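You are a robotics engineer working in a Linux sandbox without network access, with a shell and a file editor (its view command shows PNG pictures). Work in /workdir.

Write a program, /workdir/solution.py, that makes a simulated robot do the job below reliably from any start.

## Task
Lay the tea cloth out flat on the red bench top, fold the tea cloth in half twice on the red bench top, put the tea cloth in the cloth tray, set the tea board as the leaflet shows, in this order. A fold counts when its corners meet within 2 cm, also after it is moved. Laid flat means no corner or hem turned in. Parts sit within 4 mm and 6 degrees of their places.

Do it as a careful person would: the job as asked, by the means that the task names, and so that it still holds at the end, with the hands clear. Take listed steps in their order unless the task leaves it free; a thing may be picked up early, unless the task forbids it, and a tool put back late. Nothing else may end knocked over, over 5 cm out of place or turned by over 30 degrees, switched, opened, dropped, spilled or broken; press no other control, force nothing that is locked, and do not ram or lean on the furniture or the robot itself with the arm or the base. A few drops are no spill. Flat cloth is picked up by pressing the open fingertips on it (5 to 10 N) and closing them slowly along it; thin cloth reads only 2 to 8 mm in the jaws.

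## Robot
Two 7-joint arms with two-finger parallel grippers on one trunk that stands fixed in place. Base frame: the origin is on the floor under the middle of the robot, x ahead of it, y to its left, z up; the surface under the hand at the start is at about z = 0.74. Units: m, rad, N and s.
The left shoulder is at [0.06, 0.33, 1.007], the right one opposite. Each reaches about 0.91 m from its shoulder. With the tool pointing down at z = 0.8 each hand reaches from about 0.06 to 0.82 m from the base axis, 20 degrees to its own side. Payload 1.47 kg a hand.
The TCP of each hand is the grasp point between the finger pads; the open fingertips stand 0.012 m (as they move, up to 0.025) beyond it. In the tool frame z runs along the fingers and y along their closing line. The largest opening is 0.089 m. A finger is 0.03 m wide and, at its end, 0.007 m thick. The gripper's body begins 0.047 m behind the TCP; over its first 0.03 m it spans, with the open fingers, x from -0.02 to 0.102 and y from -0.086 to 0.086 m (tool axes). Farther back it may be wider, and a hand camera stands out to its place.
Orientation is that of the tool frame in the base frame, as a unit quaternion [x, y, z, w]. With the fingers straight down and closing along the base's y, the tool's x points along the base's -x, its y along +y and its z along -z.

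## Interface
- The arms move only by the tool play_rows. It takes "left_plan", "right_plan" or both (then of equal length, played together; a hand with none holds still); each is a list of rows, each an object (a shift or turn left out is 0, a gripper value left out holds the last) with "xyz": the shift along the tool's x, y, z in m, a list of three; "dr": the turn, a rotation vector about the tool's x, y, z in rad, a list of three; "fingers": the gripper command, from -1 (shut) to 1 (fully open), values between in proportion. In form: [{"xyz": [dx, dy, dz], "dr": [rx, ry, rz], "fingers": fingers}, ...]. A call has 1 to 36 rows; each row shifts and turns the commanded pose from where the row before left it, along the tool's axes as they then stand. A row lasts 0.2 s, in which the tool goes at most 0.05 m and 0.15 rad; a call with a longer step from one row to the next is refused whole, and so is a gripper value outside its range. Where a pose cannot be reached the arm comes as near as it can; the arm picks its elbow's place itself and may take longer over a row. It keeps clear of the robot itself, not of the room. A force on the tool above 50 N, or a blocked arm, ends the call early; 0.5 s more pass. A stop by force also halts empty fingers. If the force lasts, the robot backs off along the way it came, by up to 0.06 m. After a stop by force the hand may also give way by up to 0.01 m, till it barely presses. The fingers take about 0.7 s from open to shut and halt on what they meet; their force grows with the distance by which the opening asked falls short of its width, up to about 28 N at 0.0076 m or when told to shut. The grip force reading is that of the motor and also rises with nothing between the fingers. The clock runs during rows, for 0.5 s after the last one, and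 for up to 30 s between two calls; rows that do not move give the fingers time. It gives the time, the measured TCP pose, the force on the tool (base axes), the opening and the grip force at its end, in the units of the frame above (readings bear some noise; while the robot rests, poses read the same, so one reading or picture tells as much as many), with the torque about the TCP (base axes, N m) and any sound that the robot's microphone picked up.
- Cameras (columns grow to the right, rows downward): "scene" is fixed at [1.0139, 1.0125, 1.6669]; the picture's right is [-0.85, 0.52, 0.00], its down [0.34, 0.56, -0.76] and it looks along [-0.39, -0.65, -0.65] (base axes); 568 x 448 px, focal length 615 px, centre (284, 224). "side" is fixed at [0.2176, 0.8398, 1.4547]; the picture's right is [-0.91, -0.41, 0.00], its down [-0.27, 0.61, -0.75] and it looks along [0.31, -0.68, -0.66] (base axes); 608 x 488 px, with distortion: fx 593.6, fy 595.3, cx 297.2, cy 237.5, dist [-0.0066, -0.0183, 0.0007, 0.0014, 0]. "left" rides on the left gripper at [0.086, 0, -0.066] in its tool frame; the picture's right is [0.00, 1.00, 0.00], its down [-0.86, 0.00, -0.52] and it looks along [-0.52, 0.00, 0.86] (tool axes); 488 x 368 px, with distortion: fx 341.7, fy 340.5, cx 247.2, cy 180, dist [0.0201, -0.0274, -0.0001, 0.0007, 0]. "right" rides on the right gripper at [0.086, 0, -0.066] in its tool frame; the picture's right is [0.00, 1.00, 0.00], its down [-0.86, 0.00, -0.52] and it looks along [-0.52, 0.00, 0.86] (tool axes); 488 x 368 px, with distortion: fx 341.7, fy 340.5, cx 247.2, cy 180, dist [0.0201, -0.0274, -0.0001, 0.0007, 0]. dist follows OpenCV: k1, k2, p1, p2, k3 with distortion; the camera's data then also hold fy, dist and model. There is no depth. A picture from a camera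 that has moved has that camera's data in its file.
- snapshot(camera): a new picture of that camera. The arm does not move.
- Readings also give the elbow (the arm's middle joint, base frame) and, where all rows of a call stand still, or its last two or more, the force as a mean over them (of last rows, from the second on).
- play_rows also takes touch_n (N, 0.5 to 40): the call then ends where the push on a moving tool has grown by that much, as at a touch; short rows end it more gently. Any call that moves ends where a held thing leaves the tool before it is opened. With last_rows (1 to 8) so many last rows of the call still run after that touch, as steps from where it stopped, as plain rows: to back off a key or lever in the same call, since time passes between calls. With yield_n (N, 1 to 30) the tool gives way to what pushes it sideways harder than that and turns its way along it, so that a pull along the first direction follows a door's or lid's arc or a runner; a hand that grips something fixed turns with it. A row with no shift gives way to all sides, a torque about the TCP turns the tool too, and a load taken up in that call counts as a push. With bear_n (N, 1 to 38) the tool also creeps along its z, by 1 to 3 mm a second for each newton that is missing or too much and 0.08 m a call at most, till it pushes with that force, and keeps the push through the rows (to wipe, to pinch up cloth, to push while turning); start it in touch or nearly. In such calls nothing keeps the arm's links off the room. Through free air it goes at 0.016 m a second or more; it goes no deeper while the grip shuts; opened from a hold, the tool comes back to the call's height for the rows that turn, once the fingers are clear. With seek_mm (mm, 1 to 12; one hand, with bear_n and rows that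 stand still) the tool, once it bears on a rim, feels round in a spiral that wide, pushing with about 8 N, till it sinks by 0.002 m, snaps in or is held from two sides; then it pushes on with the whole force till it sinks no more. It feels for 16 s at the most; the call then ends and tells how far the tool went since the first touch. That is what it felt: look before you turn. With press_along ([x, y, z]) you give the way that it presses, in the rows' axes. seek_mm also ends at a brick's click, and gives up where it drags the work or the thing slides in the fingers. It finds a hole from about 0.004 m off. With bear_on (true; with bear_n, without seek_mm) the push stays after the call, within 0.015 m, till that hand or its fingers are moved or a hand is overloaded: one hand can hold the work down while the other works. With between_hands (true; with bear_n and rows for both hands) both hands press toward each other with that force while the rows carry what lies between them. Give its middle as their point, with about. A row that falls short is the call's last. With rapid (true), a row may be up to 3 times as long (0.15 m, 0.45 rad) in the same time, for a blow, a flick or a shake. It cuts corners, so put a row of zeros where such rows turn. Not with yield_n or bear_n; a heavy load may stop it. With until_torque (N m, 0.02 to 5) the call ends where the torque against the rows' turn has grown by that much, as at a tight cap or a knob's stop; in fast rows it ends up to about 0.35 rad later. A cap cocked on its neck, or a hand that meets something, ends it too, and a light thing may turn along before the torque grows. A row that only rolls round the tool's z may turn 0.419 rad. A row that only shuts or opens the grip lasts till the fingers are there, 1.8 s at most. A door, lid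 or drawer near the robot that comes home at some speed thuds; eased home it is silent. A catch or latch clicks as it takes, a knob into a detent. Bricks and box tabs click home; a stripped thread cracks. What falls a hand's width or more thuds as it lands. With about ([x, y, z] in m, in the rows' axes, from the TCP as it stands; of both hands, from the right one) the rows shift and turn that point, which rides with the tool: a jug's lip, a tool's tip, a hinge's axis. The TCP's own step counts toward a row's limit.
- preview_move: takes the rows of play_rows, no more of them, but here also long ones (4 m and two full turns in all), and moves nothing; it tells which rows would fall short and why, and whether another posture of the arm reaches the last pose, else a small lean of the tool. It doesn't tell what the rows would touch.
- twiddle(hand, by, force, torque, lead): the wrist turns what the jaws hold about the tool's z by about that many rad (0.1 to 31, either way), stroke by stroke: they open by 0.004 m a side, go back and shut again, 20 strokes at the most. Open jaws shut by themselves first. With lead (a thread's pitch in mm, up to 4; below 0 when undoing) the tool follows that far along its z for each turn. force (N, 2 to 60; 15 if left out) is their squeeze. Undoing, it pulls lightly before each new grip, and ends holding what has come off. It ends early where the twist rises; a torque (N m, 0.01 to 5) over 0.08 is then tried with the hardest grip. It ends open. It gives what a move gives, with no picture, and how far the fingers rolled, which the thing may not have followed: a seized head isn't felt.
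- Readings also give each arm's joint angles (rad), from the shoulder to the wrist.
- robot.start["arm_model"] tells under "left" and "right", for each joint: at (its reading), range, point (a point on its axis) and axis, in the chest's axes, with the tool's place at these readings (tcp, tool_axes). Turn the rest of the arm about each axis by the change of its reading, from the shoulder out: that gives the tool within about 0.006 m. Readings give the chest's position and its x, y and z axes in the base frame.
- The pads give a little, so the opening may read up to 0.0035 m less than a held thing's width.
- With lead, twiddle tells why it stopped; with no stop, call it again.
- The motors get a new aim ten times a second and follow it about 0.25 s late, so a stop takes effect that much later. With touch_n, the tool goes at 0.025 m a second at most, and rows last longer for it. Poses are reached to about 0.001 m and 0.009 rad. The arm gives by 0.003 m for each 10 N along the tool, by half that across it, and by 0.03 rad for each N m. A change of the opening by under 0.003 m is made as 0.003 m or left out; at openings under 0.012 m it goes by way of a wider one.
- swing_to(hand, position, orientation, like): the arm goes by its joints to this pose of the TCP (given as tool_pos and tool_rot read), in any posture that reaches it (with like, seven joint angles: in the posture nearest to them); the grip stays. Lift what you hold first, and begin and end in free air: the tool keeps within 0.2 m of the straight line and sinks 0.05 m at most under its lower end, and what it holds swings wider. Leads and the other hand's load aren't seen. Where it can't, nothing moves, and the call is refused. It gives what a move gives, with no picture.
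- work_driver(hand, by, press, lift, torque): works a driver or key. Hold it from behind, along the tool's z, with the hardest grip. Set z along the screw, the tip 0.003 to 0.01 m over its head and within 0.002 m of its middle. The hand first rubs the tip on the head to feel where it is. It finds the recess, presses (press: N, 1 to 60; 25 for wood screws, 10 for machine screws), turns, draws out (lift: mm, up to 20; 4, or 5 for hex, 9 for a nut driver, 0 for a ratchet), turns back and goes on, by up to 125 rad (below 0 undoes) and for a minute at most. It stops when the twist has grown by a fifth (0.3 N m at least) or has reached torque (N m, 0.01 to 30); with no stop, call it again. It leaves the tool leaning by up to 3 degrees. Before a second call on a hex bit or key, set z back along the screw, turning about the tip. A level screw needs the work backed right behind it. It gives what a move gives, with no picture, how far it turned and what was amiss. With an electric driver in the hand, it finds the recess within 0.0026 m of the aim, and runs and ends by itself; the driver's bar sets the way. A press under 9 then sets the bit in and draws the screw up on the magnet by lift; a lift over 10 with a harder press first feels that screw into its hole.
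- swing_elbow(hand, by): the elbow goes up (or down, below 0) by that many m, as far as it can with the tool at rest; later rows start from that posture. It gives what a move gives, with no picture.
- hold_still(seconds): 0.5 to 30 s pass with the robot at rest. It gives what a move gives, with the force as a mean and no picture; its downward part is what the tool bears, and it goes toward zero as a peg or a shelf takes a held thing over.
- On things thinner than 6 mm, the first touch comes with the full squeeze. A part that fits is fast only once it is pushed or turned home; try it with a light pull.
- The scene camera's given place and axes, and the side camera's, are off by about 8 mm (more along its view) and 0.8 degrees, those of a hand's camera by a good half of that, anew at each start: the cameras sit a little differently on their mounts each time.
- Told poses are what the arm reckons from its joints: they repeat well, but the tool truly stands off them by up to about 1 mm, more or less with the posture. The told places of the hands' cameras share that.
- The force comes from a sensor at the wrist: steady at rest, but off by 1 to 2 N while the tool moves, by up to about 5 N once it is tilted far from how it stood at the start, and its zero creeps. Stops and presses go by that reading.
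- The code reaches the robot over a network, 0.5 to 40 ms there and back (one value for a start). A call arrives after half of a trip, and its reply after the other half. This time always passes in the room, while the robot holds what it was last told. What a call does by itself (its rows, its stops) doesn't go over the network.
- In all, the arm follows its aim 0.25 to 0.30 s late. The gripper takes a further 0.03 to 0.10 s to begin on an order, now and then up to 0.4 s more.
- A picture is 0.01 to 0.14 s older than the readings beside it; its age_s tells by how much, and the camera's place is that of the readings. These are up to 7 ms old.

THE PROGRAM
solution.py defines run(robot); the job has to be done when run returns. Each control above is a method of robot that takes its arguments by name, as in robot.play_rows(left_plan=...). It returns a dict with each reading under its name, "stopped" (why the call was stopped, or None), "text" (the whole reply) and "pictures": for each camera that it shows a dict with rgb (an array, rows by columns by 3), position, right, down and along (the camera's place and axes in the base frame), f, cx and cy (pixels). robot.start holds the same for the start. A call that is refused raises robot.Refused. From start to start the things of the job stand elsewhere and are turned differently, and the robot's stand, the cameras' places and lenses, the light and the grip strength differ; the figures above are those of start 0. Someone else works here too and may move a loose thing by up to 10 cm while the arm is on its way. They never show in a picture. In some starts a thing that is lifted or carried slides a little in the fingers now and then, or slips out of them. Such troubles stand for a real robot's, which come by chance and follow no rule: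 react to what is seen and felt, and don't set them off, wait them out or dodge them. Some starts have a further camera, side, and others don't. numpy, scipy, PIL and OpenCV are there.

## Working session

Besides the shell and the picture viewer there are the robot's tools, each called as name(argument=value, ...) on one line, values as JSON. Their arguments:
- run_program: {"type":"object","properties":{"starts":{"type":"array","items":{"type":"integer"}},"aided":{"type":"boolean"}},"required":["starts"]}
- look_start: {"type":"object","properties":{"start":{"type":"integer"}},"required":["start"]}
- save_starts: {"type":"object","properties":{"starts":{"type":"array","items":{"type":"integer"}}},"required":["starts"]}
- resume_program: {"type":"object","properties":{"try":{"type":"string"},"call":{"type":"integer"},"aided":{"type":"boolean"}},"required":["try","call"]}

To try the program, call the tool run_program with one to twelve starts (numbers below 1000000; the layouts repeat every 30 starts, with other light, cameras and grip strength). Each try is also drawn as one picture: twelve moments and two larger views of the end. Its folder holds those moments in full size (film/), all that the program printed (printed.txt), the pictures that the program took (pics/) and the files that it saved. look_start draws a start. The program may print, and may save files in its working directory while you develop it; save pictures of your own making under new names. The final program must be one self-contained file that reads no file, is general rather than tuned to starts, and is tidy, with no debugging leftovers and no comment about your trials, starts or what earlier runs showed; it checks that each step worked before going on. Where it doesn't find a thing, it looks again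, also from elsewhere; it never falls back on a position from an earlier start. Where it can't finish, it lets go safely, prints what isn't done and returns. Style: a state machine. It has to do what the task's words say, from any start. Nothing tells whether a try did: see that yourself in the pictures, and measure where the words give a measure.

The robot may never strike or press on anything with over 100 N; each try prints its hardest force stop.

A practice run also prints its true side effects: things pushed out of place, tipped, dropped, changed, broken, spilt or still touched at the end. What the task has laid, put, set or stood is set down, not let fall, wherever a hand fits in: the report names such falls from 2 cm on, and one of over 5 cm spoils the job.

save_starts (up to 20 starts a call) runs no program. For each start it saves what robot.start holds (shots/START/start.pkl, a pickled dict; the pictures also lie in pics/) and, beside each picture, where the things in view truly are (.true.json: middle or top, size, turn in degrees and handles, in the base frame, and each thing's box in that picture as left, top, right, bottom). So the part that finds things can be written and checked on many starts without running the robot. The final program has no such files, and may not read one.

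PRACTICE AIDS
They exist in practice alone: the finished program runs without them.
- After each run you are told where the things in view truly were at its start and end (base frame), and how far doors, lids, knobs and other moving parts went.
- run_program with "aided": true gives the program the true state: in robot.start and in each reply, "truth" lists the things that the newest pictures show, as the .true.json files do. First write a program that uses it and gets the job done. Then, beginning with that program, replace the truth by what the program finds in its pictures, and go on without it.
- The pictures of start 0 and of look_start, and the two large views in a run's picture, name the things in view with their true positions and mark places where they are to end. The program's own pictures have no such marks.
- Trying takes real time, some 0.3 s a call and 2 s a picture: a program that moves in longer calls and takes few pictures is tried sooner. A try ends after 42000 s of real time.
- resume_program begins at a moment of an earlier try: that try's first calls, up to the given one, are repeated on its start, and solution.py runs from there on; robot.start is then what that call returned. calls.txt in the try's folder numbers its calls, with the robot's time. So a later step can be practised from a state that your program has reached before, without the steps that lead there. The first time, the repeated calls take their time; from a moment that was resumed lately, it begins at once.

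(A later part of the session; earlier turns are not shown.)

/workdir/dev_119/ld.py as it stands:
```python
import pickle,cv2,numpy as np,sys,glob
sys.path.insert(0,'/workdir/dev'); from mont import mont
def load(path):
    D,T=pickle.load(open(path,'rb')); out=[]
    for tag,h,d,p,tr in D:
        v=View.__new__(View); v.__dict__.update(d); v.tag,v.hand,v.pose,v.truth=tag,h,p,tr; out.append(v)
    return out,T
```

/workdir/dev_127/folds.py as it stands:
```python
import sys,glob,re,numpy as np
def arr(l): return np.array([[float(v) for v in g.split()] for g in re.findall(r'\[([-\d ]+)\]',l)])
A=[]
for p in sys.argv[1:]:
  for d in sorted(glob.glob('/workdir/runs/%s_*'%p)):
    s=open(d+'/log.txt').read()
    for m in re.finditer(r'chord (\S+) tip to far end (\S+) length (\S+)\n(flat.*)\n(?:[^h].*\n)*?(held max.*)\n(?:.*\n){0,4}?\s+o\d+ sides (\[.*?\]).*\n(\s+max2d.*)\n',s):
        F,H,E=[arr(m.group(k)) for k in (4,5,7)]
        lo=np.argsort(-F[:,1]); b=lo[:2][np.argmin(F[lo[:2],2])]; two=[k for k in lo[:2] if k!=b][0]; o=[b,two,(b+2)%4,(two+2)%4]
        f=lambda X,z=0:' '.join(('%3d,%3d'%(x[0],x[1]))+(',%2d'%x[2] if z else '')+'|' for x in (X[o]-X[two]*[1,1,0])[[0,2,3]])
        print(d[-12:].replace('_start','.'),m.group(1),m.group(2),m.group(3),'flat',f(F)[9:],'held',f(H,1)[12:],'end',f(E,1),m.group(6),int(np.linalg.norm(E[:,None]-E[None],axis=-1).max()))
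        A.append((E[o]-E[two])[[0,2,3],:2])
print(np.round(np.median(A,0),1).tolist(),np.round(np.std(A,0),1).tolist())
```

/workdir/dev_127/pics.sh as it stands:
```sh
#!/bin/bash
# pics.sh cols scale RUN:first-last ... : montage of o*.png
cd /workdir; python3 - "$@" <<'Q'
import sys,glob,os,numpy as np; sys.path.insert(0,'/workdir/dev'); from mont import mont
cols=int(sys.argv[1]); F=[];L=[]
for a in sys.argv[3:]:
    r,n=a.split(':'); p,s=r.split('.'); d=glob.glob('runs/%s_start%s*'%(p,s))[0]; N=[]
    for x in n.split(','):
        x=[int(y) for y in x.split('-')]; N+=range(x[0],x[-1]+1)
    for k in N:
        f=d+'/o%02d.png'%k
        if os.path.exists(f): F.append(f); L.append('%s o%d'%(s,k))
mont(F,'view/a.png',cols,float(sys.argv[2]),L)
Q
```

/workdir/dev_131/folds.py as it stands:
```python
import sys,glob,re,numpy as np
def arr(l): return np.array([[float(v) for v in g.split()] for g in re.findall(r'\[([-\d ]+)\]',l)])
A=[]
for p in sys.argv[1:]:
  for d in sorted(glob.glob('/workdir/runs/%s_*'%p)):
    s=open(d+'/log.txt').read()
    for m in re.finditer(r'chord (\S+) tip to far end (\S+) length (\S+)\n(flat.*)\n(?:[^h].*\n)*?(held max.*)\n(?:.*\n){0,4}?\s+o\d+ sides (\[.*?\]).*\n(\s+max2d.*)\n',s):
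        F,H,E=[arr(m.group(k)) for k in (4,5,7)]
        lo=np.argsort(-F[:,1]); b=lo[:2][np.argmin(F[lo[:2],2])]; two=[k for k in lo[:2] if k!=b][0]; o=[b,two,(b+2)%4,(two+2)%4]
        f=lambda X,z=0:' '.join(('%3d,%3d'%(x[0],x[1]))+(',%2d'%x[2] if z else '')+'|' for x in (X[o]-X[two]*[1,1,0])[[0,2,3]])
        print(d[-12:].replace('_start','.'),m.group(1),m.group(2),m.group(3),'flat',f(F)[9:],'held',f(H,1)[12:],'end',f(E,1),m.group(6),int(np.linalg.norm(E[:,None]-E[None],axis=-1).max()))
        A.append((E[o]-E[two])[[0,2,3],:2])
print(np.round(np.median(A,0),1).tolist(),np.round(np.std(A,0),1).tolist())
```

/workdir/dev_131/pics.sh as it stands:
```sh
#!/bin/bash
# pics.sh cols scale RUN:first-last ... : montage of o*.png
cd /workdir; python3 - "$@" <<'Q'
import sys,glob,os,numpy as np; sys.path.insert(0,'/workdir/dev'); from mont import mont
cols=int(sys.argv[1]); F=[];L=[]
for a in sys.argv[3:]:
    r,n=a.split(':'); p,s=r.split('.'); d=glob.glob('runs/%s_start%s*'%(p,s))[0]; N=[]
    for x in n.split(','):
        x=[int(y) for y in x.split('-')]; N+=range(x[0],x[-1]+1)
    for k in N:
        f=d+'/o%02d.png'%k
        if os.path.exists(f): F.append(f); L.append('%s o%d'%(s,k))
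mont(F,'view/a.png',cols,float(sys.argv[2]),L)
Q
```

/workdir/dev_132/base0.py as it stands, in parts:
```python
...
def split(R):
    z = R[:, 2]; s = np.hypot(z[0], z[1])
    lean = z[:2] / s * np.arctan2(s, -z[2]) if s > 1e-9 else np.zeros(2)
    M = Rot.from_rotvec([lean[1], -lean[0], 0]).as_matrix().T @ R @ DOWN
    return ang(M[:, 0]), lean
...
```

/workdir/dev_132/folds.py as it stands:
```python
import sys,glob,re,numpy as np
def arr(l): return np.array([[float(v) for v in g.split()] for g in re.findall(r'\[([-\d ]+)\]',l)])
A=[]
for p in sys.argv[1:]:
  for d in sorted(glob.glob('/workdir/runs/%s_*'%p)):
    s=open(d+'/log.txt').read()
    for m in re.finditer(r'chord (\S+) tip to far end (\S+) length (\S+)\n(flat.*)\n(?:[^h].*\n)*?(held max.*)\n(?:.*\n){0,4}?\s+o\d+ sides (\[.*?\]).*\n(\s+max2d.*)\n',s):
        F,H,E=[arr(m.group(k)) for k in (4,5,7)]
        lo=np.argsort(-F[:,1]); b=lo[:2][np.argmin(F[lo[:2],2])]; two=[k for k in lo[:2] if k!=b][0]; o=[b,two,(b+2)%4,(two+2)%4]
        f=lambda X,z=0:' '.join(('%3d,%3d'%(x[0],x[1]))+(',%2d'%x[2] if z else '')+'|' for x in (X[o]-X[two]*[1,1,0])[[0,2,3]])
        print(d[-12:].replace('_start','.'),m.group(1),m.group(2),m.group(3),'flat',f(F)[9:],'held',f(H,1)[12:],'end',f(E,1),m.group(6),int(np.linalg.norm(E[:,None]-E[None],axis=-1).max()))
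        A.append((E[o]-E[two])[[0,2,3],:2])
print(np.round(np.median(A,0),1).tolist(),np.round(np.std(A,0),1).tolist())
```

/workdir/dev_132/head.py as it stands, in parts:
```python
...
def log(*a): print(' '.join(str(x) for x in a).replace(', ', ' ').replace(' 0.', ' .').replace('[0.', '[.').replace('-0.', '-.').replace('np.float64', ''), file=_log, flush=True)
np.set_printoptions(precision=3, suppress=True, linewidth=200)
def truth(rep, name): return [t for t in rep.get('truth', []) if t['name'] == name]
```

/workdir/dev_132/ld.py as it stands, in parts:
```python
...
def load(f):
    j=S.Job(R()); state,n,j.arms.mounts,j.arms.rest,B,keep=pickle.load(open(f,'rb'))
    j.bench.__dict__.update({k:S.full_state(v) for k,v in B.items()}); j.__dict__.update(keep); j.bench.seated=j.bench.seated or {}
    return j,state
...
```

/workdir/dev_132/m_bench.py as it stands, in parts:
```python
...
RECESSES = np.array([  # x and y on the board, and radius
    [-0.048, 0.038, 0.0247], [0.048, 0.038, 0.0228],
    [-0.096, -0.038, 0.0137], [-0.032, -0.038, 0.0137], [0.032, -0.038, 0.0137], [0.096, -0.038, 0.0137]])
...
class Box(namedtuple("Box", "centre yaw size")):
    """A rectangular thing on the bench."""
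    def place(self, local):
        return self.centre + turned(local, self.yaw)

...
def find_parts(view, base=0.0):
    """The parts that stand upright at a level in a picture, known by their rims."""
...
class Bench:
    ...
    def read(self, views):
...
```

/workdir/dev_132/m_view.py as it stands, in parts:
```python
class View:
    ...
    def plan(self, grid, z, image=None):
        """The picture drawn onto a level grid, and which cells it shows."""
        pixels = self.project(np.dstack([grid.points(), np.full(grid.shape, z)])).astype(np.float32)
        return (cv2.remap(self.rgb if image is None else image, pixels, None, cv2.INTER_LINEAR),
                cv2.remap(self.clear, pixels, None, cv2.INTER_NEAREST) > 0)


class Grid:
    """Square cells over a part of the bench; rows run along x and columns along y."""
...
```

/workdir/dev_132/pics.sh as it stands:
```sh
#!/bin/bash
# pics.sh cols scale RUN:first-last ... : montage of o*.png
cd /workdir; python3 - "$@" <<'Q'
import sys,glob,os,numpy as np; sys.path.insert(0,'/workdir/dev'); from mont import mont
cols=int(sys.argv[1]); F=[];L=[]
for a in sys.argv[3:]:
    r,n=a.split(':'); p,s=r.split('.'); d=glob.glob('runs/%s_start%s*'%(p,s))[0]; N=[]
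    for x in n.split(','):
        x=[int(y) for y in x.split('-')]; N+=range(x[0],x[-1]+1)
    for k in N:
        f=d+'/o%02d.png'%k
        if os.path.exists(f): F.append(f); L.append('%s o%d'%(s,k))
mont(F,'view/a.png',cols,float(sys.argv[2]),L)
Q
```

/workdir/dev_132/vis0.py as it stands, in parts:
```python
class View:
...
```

```bash
cd /workdir; cat > dev/lid.py <<'E'
from ld import *
ims=[]
for f in sys.argv[1:]:
    d,b,T=pickle.load(open(f,'rb')); v=S.View.__new__(S.View); v.__dict__.update(d); B=S.Box(*b); at=B.place(S.RECESSES[0,:2])
    print(f,[(t['centre'],t['tilt'],t['foot_top_z']) for t in T if t['name']=='pot lid'],at,[(p.kind.name,p.at-at,p.doubt) for p in S.find_parts(v,.07)],v.eye)
    G=S.Grid(at-.05,at+.05,.00025); ims.append(v.plan(G,S.BENCH_Z+.08)[0][::-1,::-1,::-1])
cv2.imwrite('/workdir/view/a.png',np.hstack(ims))
E
python3 dev/lid.py runs/132_start411/board02.pkl runs/132_start410/board03.pkl runs/132_start410/board02.pkl runs/132_start413/board03.pkl; sed -n 120,135p runs/132_start411/log.txt; sed -n 130,160p runs/132_start413/log.txt; sed -n 125,175p runs/132_start407/log.txt | cut -c1-200
```

```text
clock 05:36:22
runs/132_start411/board02.pkl [([0.4, 0.508, 0.83], 34, [0.799, 0.861])] [0.396 0.51 ] [] [0.401 0.484 1.131]
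runs/132_start410/board03.pkl [([0.477, 0.643, 0.825], 0, [0.81, 0.84])] [0.477 0.642] [('lid', array([0.001, 0.002]), np.float64(1.0141924244974918))] [0.485 0.619 1.121]
runs/132_start410/board02.pkl [([0.44, -0.16, 0.755], 0, [0.74, 0.77])] [0.477 0.642] [] [0.486 0.619 1.12 ]
runs/132_start413/board03.pkl [([0.392, 0.675, 0.825], 0, [0.81, 0.84])] [0.389 0.674] [('lid', array([0.002, 0.003]), np.float64(1.2065252191411426))] [0.384 0.663 1.128]
   carry 14 top .000 w .0175 lean 0 gap .010 [ .712 -.084  .794  3.503] [.58  .    .784 3.707]
   hover [-.4  .8]
> set_board call 427 t 794.6 wall 1035
   carry 40 top .083 w .0175 lean 0 gap .002 [.436 .48  .876 3.522] [.396 .51  .854 3.633]
   CARRY FAILED .0 [ .397  .51   .873 -2.649 -.005 -.005] 828.0
TROUBLE a move was stopped: stopped in row 9 (left hand): the held thing left the tool; the commanded pose is now the measured one [.397 .51  .923] [ .489 -.51   1.079] call 442
> survey call 445 t 833.7 wall 1063
straighten right [.761 .028 .569] [.301 .14  1.139]
survey 5 2
straighten left [-1.592 -.234  .869] [.419 .58  1.081]
straighten right [ .255 -.044 -.632] [ .493 -.509  1.078]
survey 5 2
> set_board call 512 t 919.1 wall 1134
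TROUBLE the lid is not in view [.347 .455 1.034] [ .49  -.509  1.081] call 515
> survey call 518 t 927.3 wall 1140
straighten right [ .257 -.061 -.634] [ .488 -.511  1.081]
survey 7 1
> set_board call 493 t 844.7 wall 1106
   carry 25 top .074 w .058 lean 0 gap .002 [.46  .66  .882 3.831] [.389 .674 .836 3.949]
   hover [-.02   .131]
   SEAT strainer dz .0008 [ .98  -.169]
> set_board call 512 t 881.1 wall 1140
   carry 33 top .083 w .0175 lean 0 gap .002 [.419 .629 .877 3.837] [.389 .673 .854 3.949]
   hover [ .421 -.334]
   SEAT lid dz .0048 [.721 .266]
   SEEK dz .0042 [1.021 .766]
   carry 33 top .083 w .0175 lean 0 gap .010 [.387 .674 .875 3.952] [.34  .24  .784 2.832]
   CARRY FAILED .0 [ .36   .274  .817  2.965 -.004  .002] 939.7
TROUBLE a move was stopped: stopped in row 5 (left hand): the held thing left the tool; the commanded pose is now the measured one [.36  .275 .868] [ .489 -.415  1.079] call 536
> survey call 539 t 947.1 wall 1229
straighten left [-1.297 -.178  .623] [.419 .581 1.08 ]
survey 6 2
> set_board call 571 t 983.5 wall 1274
   carry 28 top .083 w .0175 lean 0 gap .002 [.402 .659 .877 3.877] [.389 .673 .854 3.949]
   hover [.531 .227]
   SEAT lid dz .0053 [.931 .427]
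   SEEK dz -.0014 [1.531 1.127]
> set_board call 592 t 1037.5 wall 1356
straighten left [ .244 -.206 -.763] [.42  .58  1.081]
   carry 20 top .022 w .0432 lean 0 gap .010 [.399 .769 .832 4.055] [.384 .578 .811 3.794]
   hover [ .639 -.512]
   SEAT caddy dz -.0004 [ .039 -.512]
> set_board call 613 t 1071.8 wall 1387
   carry 16 top .022 w .0435 lean 0 gap .003 [.327 .773 .814 3.823] [.315 .725 .793 3.739]
   hover [ .455 -.567]
   SEAT cup dz -.0000 [ .455 -.467]
> set_board call 632 t 1104.1 wall 1420
   hover [ 1.  -.2]
> set_board call 408 t 770.3 wall 1066
   carry 47 top .074 w .0567 lean 0 gap .002 [.491 .424 .882 3.356] [.473 .441 .836 3.403]
   CARRY FAILED .0 [ .386 -.163  .809  2.152  .003  .005] 793.9
TROUBLE a move was stopped: stopped in row 4 (left hand): the held thing left the tool; the commanded pose is now the measured one [ .386 -.163  .859] [ .49 -.55  1.08] call 422
> survey call 425 t 803.7 wall 1088
straighten right [.724 .031 .606] [.301 .14  1.138]
survey 7 1
> set_board call 458 t 843.0 wall 1119
   carry 45 top .074 w .058 lean 0 gap .002 [.489 .425 .882 3.359] [.473 .441 .836 3.403]
   hover [-.339 -.035]
   SEAT strainer dz .0327 [-.039  .065]
   SEEK dz .0194 [6.161 2.865]
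   carry 45 top .074 w .058 lean 0 gap .010 [.477 .443 .898 3.421] [ .407 -.18   .798  2.165]
   hover [.6 . ]
TROUBLE the strainer does not go into its place [ .407 -.18   .849] [ .491 -.549  1.08 ] call 488
> survey call 491 t 928.3 wall 1203
ELBOW 522 [-.141 -.505  1.14 ] [ .583 -1.234 -.742] [ .348 -.565  1.139]
ELBOW 523 [-.14  -.505  1.142] [ .585 -1.229 -.74 ] [ .349 -.564  1.139]
ELBOW 525 [ .089 -.526  1.229] [ 1.452 -.742 -1.401] [ .62 -.56  1.14]
ELBOW 526 [ .088 -.527  1.229] [ 1.447 -.744 -1.398] [ .62  -.56   1.139]
ELBOW 528 [ .088 -.527  1.229] [ 1.447 -.744 -1.4  ] [ .62  -.56   1.139]
straighten right [ 1.447 -.744 -1.4  ] [ .62  -.56   1.139]
survey 7 1
> set_board call 530 t 976.8 wall 1249
   carry 45 top .074 w .0572 lean 0 gap .002 [.488 .425 .882 3.359] [.473 .441 .836 3.403]
   hover [.138 .195]
   SEAT strainer dz .0012 [ .138 -.405]
> set_board call 551 t 1021.5 wall 1302
relay lid right [ .387 -.397] [ .38 -.2 ]
straighten left [-1.681 -.25   .944] [.421 .581 1.08 ]
  lid [ .385 -.396] seen lean .00 twists .0 .0 (array([2.5 6.2]) 0 [.74 .77]) t 1035.4
   carry 17 top .000 w .0179 lean 0 gap .010 [ .385 -.397  .795  2.947] [ .38  -.2    .784  3.527]
   hover [ .3 -1. ]
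> set_board call 572 t 1054.7 wall 1331
   carry 47 top .083 w .0177 lean 0 gap .002 [.513 .392 .877 3.278] [.473 .441 .854 3.403]
   hover [-.141  1.006]
   SEAT lid dz -.0001 [.359 .106]
> set_board call 593 t 1099.1 wall 1376
relay caddy right [ .636 -.277] [ .48 -.12]
  caddy [ .632 -.278] seen lean .00 twists .0 .0 (array([.5 6.2]) 0 [.74 .804]) t 1109.7
   carry 18 top .000 w .0432 lean 0 gap .010 [ .633 -.278  .81   3.232] [ .48  -.12   .799  3.605]
   hover [-.1 -.1]
> set_board call 613 t 1130.7 wall 1404
   carry 35 top .022 w .0439 lean 0 gap .010 [.503 .249 .832 2.961] [.487 .346 .811 3.178]
   hover [.004 .78 ]
   SEAT caddy dz -.0013 [ .004 -.12 ]
> set_board call 634 t 1170.9 wall 1445
TROUBLE the board's edges are not where they were expected [.429 .387 1.035] [ .49  -.549  1.081] call 637
> survey call 640 t 1177.3 wall 1449
ELBOW 671 [-.145 -.497  1.144] [ .552 -1.222 -.738] [ .346 -.563  1.138]Traceback (most recent call last):
  File "/workdir/dev/lid.py", line 7, in <module>
    cv2.imwrite('/workdir/view/a.png',np.hstack(ims))
                                      ~~~~~~~~~^^^^^
    return _nx.concatenate(arrs, 1, dtype=dtype, casting=casting)
           ~~~~~~~~~~~~~~~^^^^^^^^^^^^^^^^^^^^^^^^^^^^^^^^^^^^^^^
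ValueError: all the input array dimensions except for the concatenation axis must match exactly, but along dimension 0, the array at index 0 has size 400 and the array at index 1 has size 401
```

View /workdir/view/a.png

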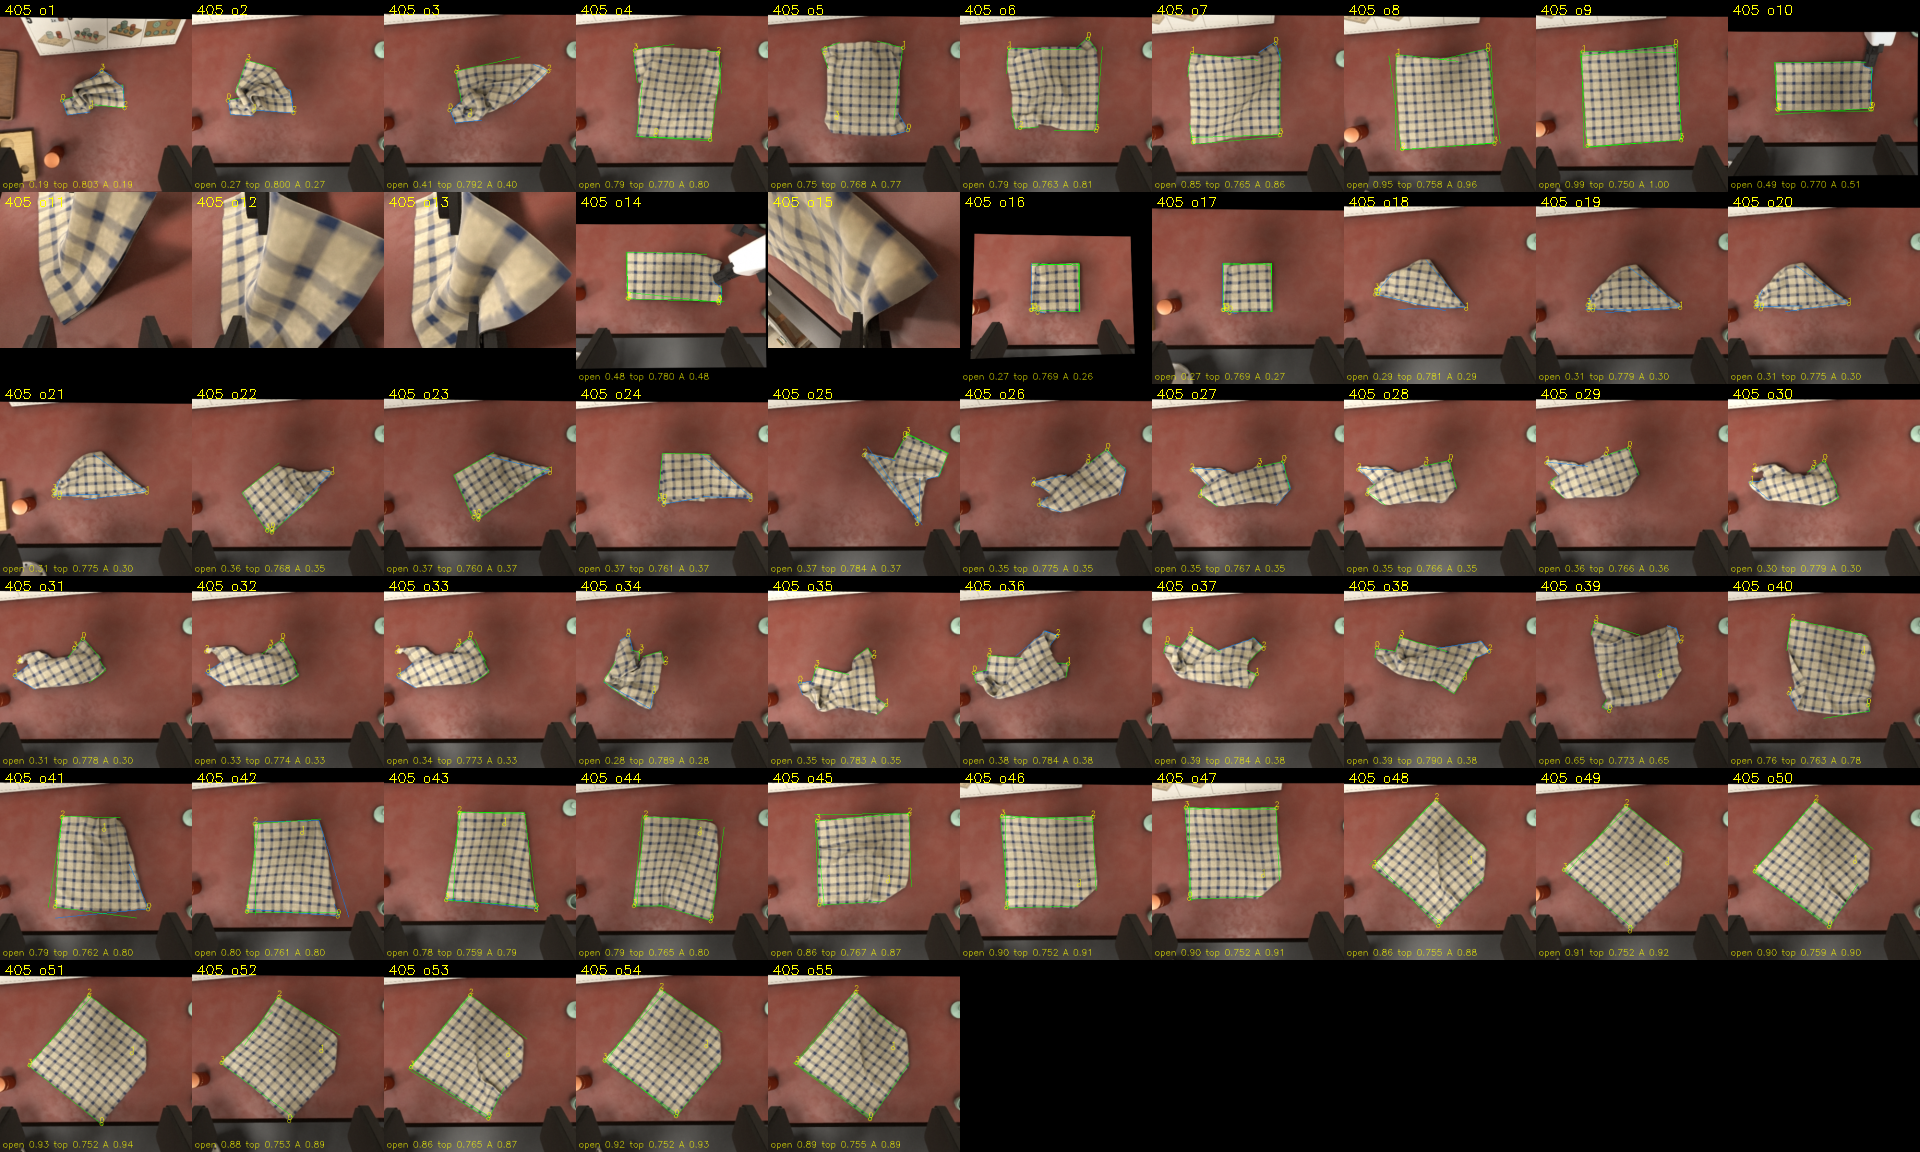

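```bash
cd /workdir; sed -i 's/\[0\]\[::-1,::-1,::-1\])/[0][::-1,::-1,::-1][:400,:400])/' dev/lid.py; python3 dev/lid.py runs/132_start411/board02.pkl runs/132_start410/board03.pkl runs/132_start410/board02.pkl >/dev/null; python3 - <<'E'
# all slips so far: where the part ended
import glob,re
n=0;c=0
for f in sorted(glob.glob('/workdir/runs/*/log.txt')):
    if int(f.split('/')[-2][:3])<73: continue
    L=open(f).read().split('\n'); c+=sum(l.startswith('   carry') for l in L)
    for i,l in enumerate(L):
        if 'CARRY FAILED .0 ' in l or re.search(r'CARRY FAILED \.000',l):
            n+=1; z=re.search(r'\[([^]]*)\]',l).group(1).split()[:3]; w=re.search(r' w (\S+)',L[i-1]+L[i-2]); nxt=[x for x in L[i:i+40] if x.startswith('survey')][:1]
            print(f.split('/')[-2],w and w.group(1),z,re.search(r'row \d+',L[i+1]).group(0),nxt)
print(n,c)
E
```

```text
087_start278 .018 ['.442', '-.383', '.794'] row 9 ['survey 8 0']
100_start328 .0176 ['.402', '-.252', '.795'] row 6 ['survey 8 0']
100_start328 .0436 ['.412', '.499', '.831'] row 9 ['survey 5 3']
107_start334 .0581 ['.353', '-.009', '.809'] row 20 ['survey 8 0']
107_start339 .044 ['.606', '-.105', '.857'] row 6 ['survey 8 0']
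123_start348 .0178 ['.64', '-.313', '.794'] row 4 ['survey 8 0']
123_start351 .0573 ['.481', '.338', '.81'] row 11 ['survey 7 1']
123_start351 .0179 ['.565', '.041', '.793'] row 5 ['survey 6 2']
123_start353 .0581 ['.525', '.022', '.809'] row 7 ['survey 7 1']
123_start353 .0572 ['.509', '.358', '.809'] row 26 ['survey 7 1']
124_start388 .0571 ['.405', '-.07', '.809'] row 11 ['survey 7 1']
132_start407 .0567 ['.386', '-.163', '.809'] row 4 ['survey 7 1']
132_start408 .0177 ['.492', '-.421', '.794'] row 4 ['survey 5 2']
132_start411 .0175 ['.397', '.51', '.873'] row 9 ['survey 5 2']
132_start412 .0435 ['.516', '.499', '.839'] row 19 ['survey 5 3']
132_start413 .058 ['.591', '-.134', '.809'] row 9 ['survey 8 0']
132_start413 .058 ['.512', '.408', '.808'] row 31 ['survey 7 1']
132_start413 .0175 ['.36', '.274', '.817'] row 5 ['survey 6 2']
18 1504
```

View /workdir/view/a.png

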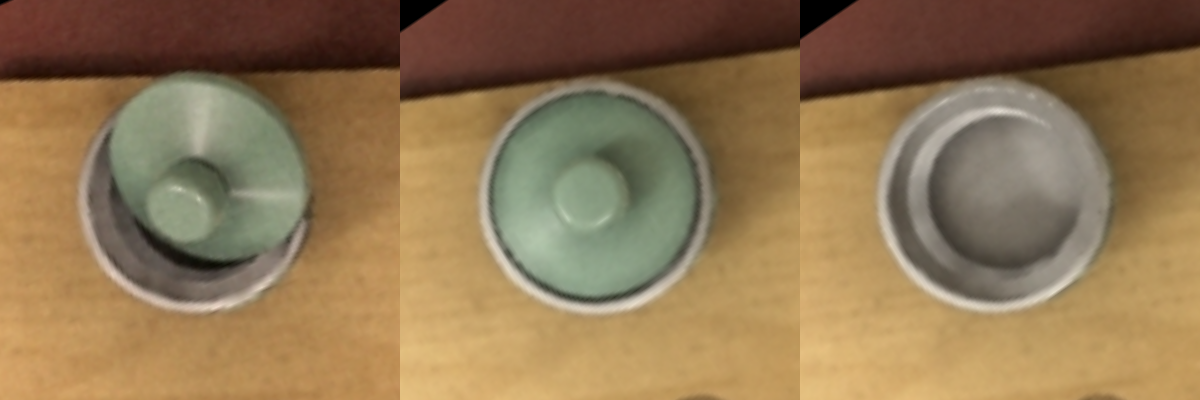

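```bash
cd /workdir; dev/pics.sh 10 0.48 132.409:1-20 132.403:3-19 132.404:3-5; sed -n 118,139p runs/132_start405/log.txt | cut -c1-200; python3 dev/folds.py 132; grep -n "relay\|^> \|survey\|slide\|draw cost" runs/132_start409/log.txt | head -50 | cut -c1-120
```

```text
   held | l [.383 .2   .75 ] w0.0025 | r [ .406 -.068  .747] w0.0025 
  o10 sides [150 299 150 294] area .514 cuts [6 3 8 1] dent 15 true (0.49 array([  4 295   4 288]) array([292 291]))
loose [[ .283 -.114]
 [ .276  .181]] off [[ 2.017 -1.071]
 [-4.619 -1.976]]
   ridge | l [ .392 -.026  .765] w0.0025 
raised max2d 296 max3d 296 [[17 -147 1] [-15 147 1] [-17 143 2] [15 -144 2]] top .84
in max2d 295 max3d 295 [[18 -146 1] [-15 147 1] [-17 143 2] [15 -143 2]] top .84
   side | r [ .36  -.073  .764] w0.0029 
shut max2d 288 max3d 288 [[20 -144 1] [-17 142 1] [-19 140 2] [16 -138 4]] top .839
  o14 sides [293 141 271 151] area .477 cuts [20  3  4  4] dent 13 true (0.48 array([  6 287   4 282]) array([284 285]))
loose [[ .274 -.122]
 [ .284  .172]] off [[-9.294 -8.768]
 [ 8.087 -8.693]]
chord .063 tip to far end .266 length .294
flat max2d 286 max3d 287 [[-8 -143 24] [7 143 1] [5 140 2] [-3 -141 27]] top .78
held max2d 25 max3d 38 [[-4 -12 29] [2 12 1] [1 10 2] [2 -11 31]] top .787
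straighten right [ .284 -.061 -.653] [ .489 -.506  1.079]
  o16 sides [151 151 146 147] area .259 cuts [12  2  3  3] dent 1 true (0.27 array([16 25  3 16]) array([21 18]))
      max2d 23 max3d 25 [[-7 -13 10] [2 8 1] [1 6 2] [3 -2 16]] top .769
notch .022
TROUBLE the folds are not clean [.307 .086 .993] [ .491 -.504  1.08 ] call 437
132.402 .047 .245 .293 flat  45,-239|  11,-266| held  28, -9,34|  11,-22,53| end   5,  0, 1|   2,  7, 2|  -4, -4, 4| [153 149 147 146] 12
132.403 .059 .256 .305 flat  -7,-280| -10,-287| held   3,-18,38|   1,-16,42| end   1,  0, 1|   3, -1, 8|  -1, -6, 9| [147 148 146 146] 10
132.404 .057 .257 .305 flat  -8,-285|  -3,-287| held   2,-15,43|  18,-57,62| end   3,  0, 1|   0,  2, 4|  -3,-10, 6| [148 148 145 147] 12
132.405 .063 .266 .294 flat  -8,-281| -13,-283| held   1,-21,31|  -5,-22,29| end   1,  2, 1|   2, -8,16|  -8,-19,10| [151 151 146 147] 24
132.406 .057 .256 .308 flat  -4,-280|  -6,-284| held  12, -9,34|   5,-14,47| end   1, -5, 2|   8,  0, 4|   4,  1, 6| [146 148 147 146] 8
132.407 .053 .255 .306 flat   1,-281|   1,-285| held   8,-11,37|   4,-15,46| end   0, -5, 1|   3, -4, 4|  -1, -4, 6| [146 147 148 147] 5
132.408 .055 .246 .303 flat -13,-276|  -7,-282| held   6, -8,40|   2,-18,46| end  -2,  4, 1|   5,  6, 9|   5,  1,11| [147 147 144 147] 12
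132.409 .058 .255 .307 flat   3,-284|  -2,-290| held   5,-34,52|  -1,-36,59| end   0, -1, 1|   4, -1,18|  -4, -6,16| [148 149 145 145] 17
132.410 .053 .257 .306 flat   3,-280|   3,-283| held   5,-13,41|   2,-19,50| end   1, -2, 1|   0,  0, 4|  -4, -3, 6| [147 146 146 148] 7
132.411 .053 .251 .307 flat  10,-283|   4,-287| held  10,-16,50|   2,-23,56| end   3,  3, 1|   3,  2, 8|  -2, -1,10| [147 148 146 145] 11
132.412 .052 .253 .306 flat   5,-282|   7,-287| held   8,-10,36|   4,-23,53| end   4, -1, 1|   3, -3, 4|   1, -1, 8| [144 148 145 144] 7
132.413 .062 .271 .298 flat  -9,-285| -13,-286| held   2,-11,28|  -6,-15,28| end   4, -1, 1|  -1, -5, 4| -10,-15, 6| [155 146 142 147] 20
[[1.0, -0.5], [3.0, -0.5], [-2.5, -4.0]] [[2.0, 2.6], [2.3, 4.2], [4.2, 6.0]]
2:> wake call 0 t .0 wall 0
4:survey 8 0
6:> clear call 54 t 72.3 wall 69
7:relay cup left [.583 .09 ] [.38 .4 ]
10:> clear call 71 t 107.2 wall 96
11:relay pot left [.487 .172] [.54 .78]
14:> clear call 89 t 145.0 wall 169
15:relay caddy left [.417 .055] [.38 .78]
18:> clear call 107 t 184.9 wall 203
19:relay cup left [ .615 -.062] [.46 .84]
22:> clear call 125 t 227.5 wall 238
23:relay strainer left [ .461 -.172] [.38 .88]
31:> survey call 160 t 296.0 wall 302
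32:survey 8 0
33:> clear call 191 t 332.2 wall 335
34:relay lid left [.421 .328] [.38 .3 ]
37:> clear call 207 t 355.3 wall 350
38:relay cup left [ .495 -.023] [.38 .2 ]
41:> clear call 224 t 385.9 wall 373
42:> judge call 225 t 389.3 wall 375
44:> slide_heap call 229 t 394.0 wall 378
45:slide [-.052 -.574] .0
46:> judge call 229 t 394.0 wall 379
48:> slide_heap call 233 t 399.2 wall 382
49:slide [-.052 -.574] .0
50:> judge call 233 t 399.2 wall 383
54:> draw_hem call 237 t 404.4 wall 386
56:draw cost 76.70
57:draw cost 44.77
58:draw cost 12.53
59:> judge call 237 t 404.4 wall 390
63:> draw_hem call 241 t 412.8 wall 395
65:draw cost 44.87
66:draw cost 12.91
67:draw cost 76.70
68:> judge call 241 t 412.8 wall 398
72:> draw_hem call 245 t 421.0 wall 403
74:draw cost 12.85
75:draw cost 76.62
76:draw cost 44.88
77:> judge call 245 t 421.0 wall 406
81:> shake_out call 249 t 428.6 wall 411
83:> judge call 261 t 459.6 wall 487
86:> shake_out call 265 t 469.7 wall 493
88:> judge call 277 t 507.6 wall 586
93:> lay_anew call 282 t 520.6 wall 593
97:> judge call 298 t 560.6 wall 685
101:> lay_anew call 302 t 570.0 wall 690
105:> judge call 318 t 612.5 wall 780
109:> draw_hem call 322 t 621.0 wall 785
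```

View /workdir/view/a.png

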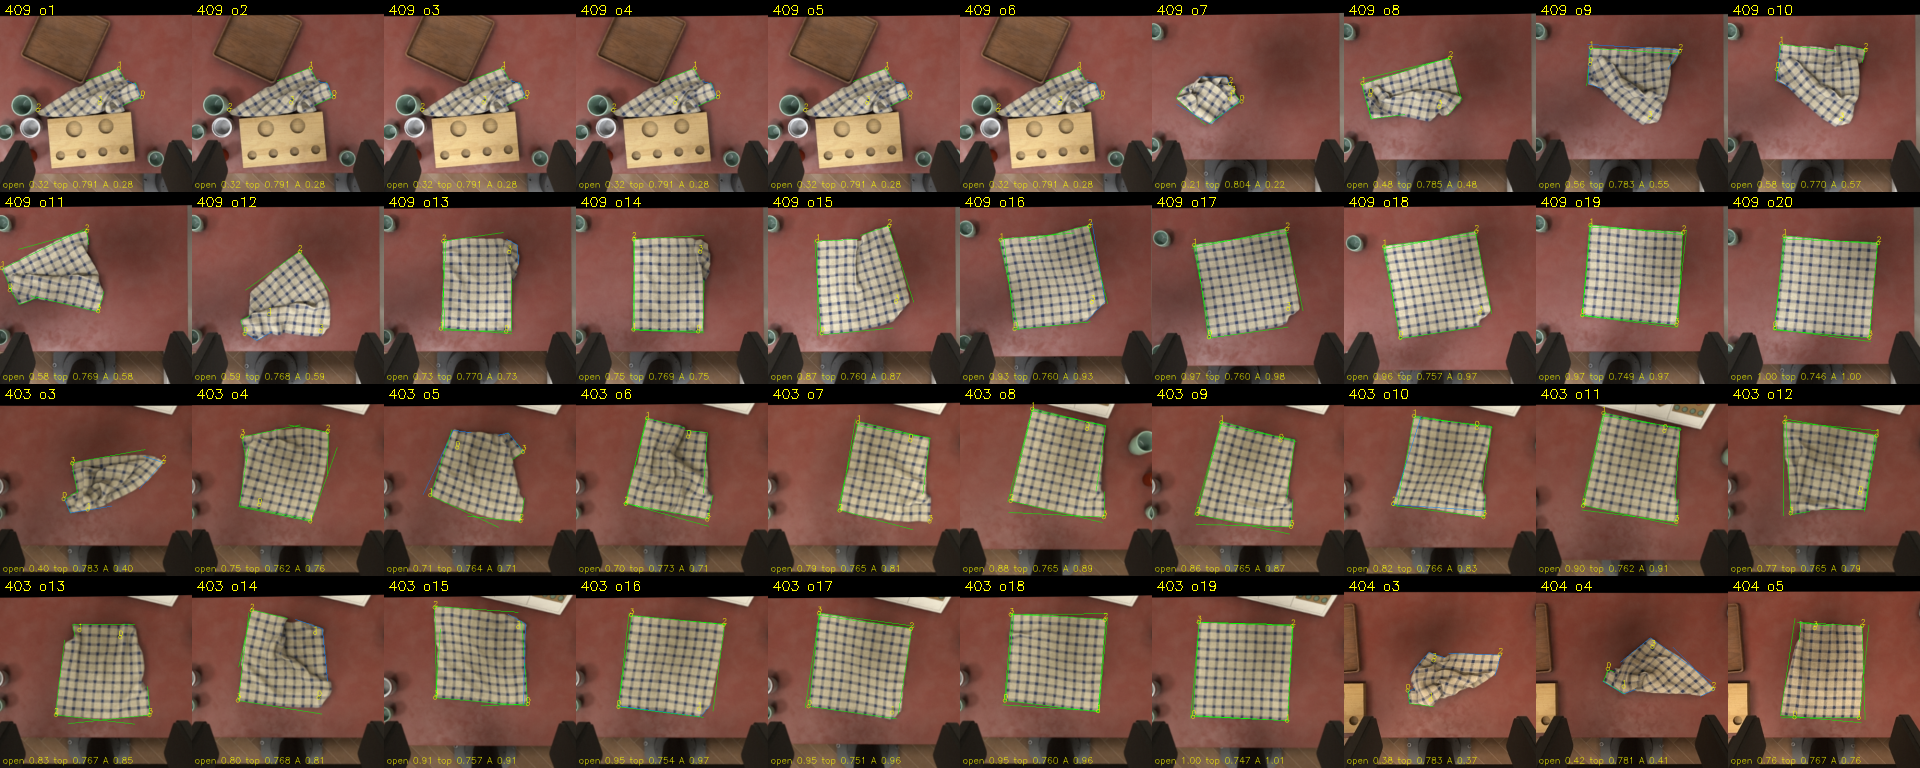

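```bash
cd /workdir; ls; wc dev/m_*.py dev/top.py dev/final.py dev/x_dbg.py; cat dev/final.py; cat dev/mk.sh; cat dev/e30.py; cat dev/top.py
```

```text
dev
dev_075
dev_086
dev_087
dev_094
dev_099
dev_100
dev_106
dev_119
dev_123
dev_127
dev_131
dev_132
pics
runs
shots
solution.py
start0
view
   139    774   7065 dev/m_arm.py
   360   2766  22040 dev/m_bench.py
   830   6149  48507 dev/m_cloth.py
   153    810   5750 dev/m_geo.py
   234   1100  10747 dev/m_job.py
   273   1900  15669 dev/m_parts.py
   101    622   5110 dev/m_view.py
    14     86    547 dev/top.py
    11     83    858 dev/final.py
   127   1025   8522 dev/x_dbg.py
  2242  15315 124815 total
"""builds the clean solution.py"""
import re, subprocess
parts = [open('/workdir/dev/%s.py' % n).read().strip('\n') for n in 'm_geo m_arm m_view m_bench m_parts m_cloth m_job'.split()]
src = open('/workdir/dev/top.py').read() + '\n\n\n'.join(parts) + '\n\n\ndef run(robot):\n    Job(robot).work()\n'
src = '\n'.join(l for l in src.split('\n') if not re.match(r'\s*(\w+ = )?dbg\(', l))
src = src.replace('self.shot = self.robot.snapshot(camera=hand)\n        view = View(self.shot["pictures"][hand],', 'picture = self.robot.snapshot(camera=hand)["pictures"][hand]\n        view = View(picture,')
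assert 'dbg' not in src and 'log(' not in src.replace('np.log(', '') and '.shot' not in src
compile(src, 'solution.py', 'exec')
open('/workdir/solution.py', 'w').write(src)
subprocess.run(['python3', '/workdir/dev/names.py'])
print(len(src.split('\n')), 'lines')
#!/bin/bash
cd /workdir/dev; cat head.py m_geo.py m_arm.py m_view.py m_bench.py m_parts.py m_cloth.py m_job.py x_dbg.py "$@" > ../solution.py; python3 -m py_compile ../solution.py && rm -rf ../__pycache__
python3 /workdir/dev/names.py
STOP_AT, RESUME, CAP, CORNER_SHOTS, RESUMED_STOP = (), {'fold': 'judge'}, 2500, False, ()
"""Lays the tea cloth flat, folds it twice, puts it in the tray and sets the tea board.

The program is a state machine (Job). It sees with the two hands' cameras alone; Bench keeps
what they have shown, Parts moves the tea set, and Spreader and Folder handle the cloth.
"""
from collections import Counter, namedtuple
from contextlib import contextmanager, suppress
from itertools import chain, permutations, product

import cv2
import numpy as np
from scipy import ndimage, optimize, spatial
from scipy.spatial.transform import Rotation as Rot
```

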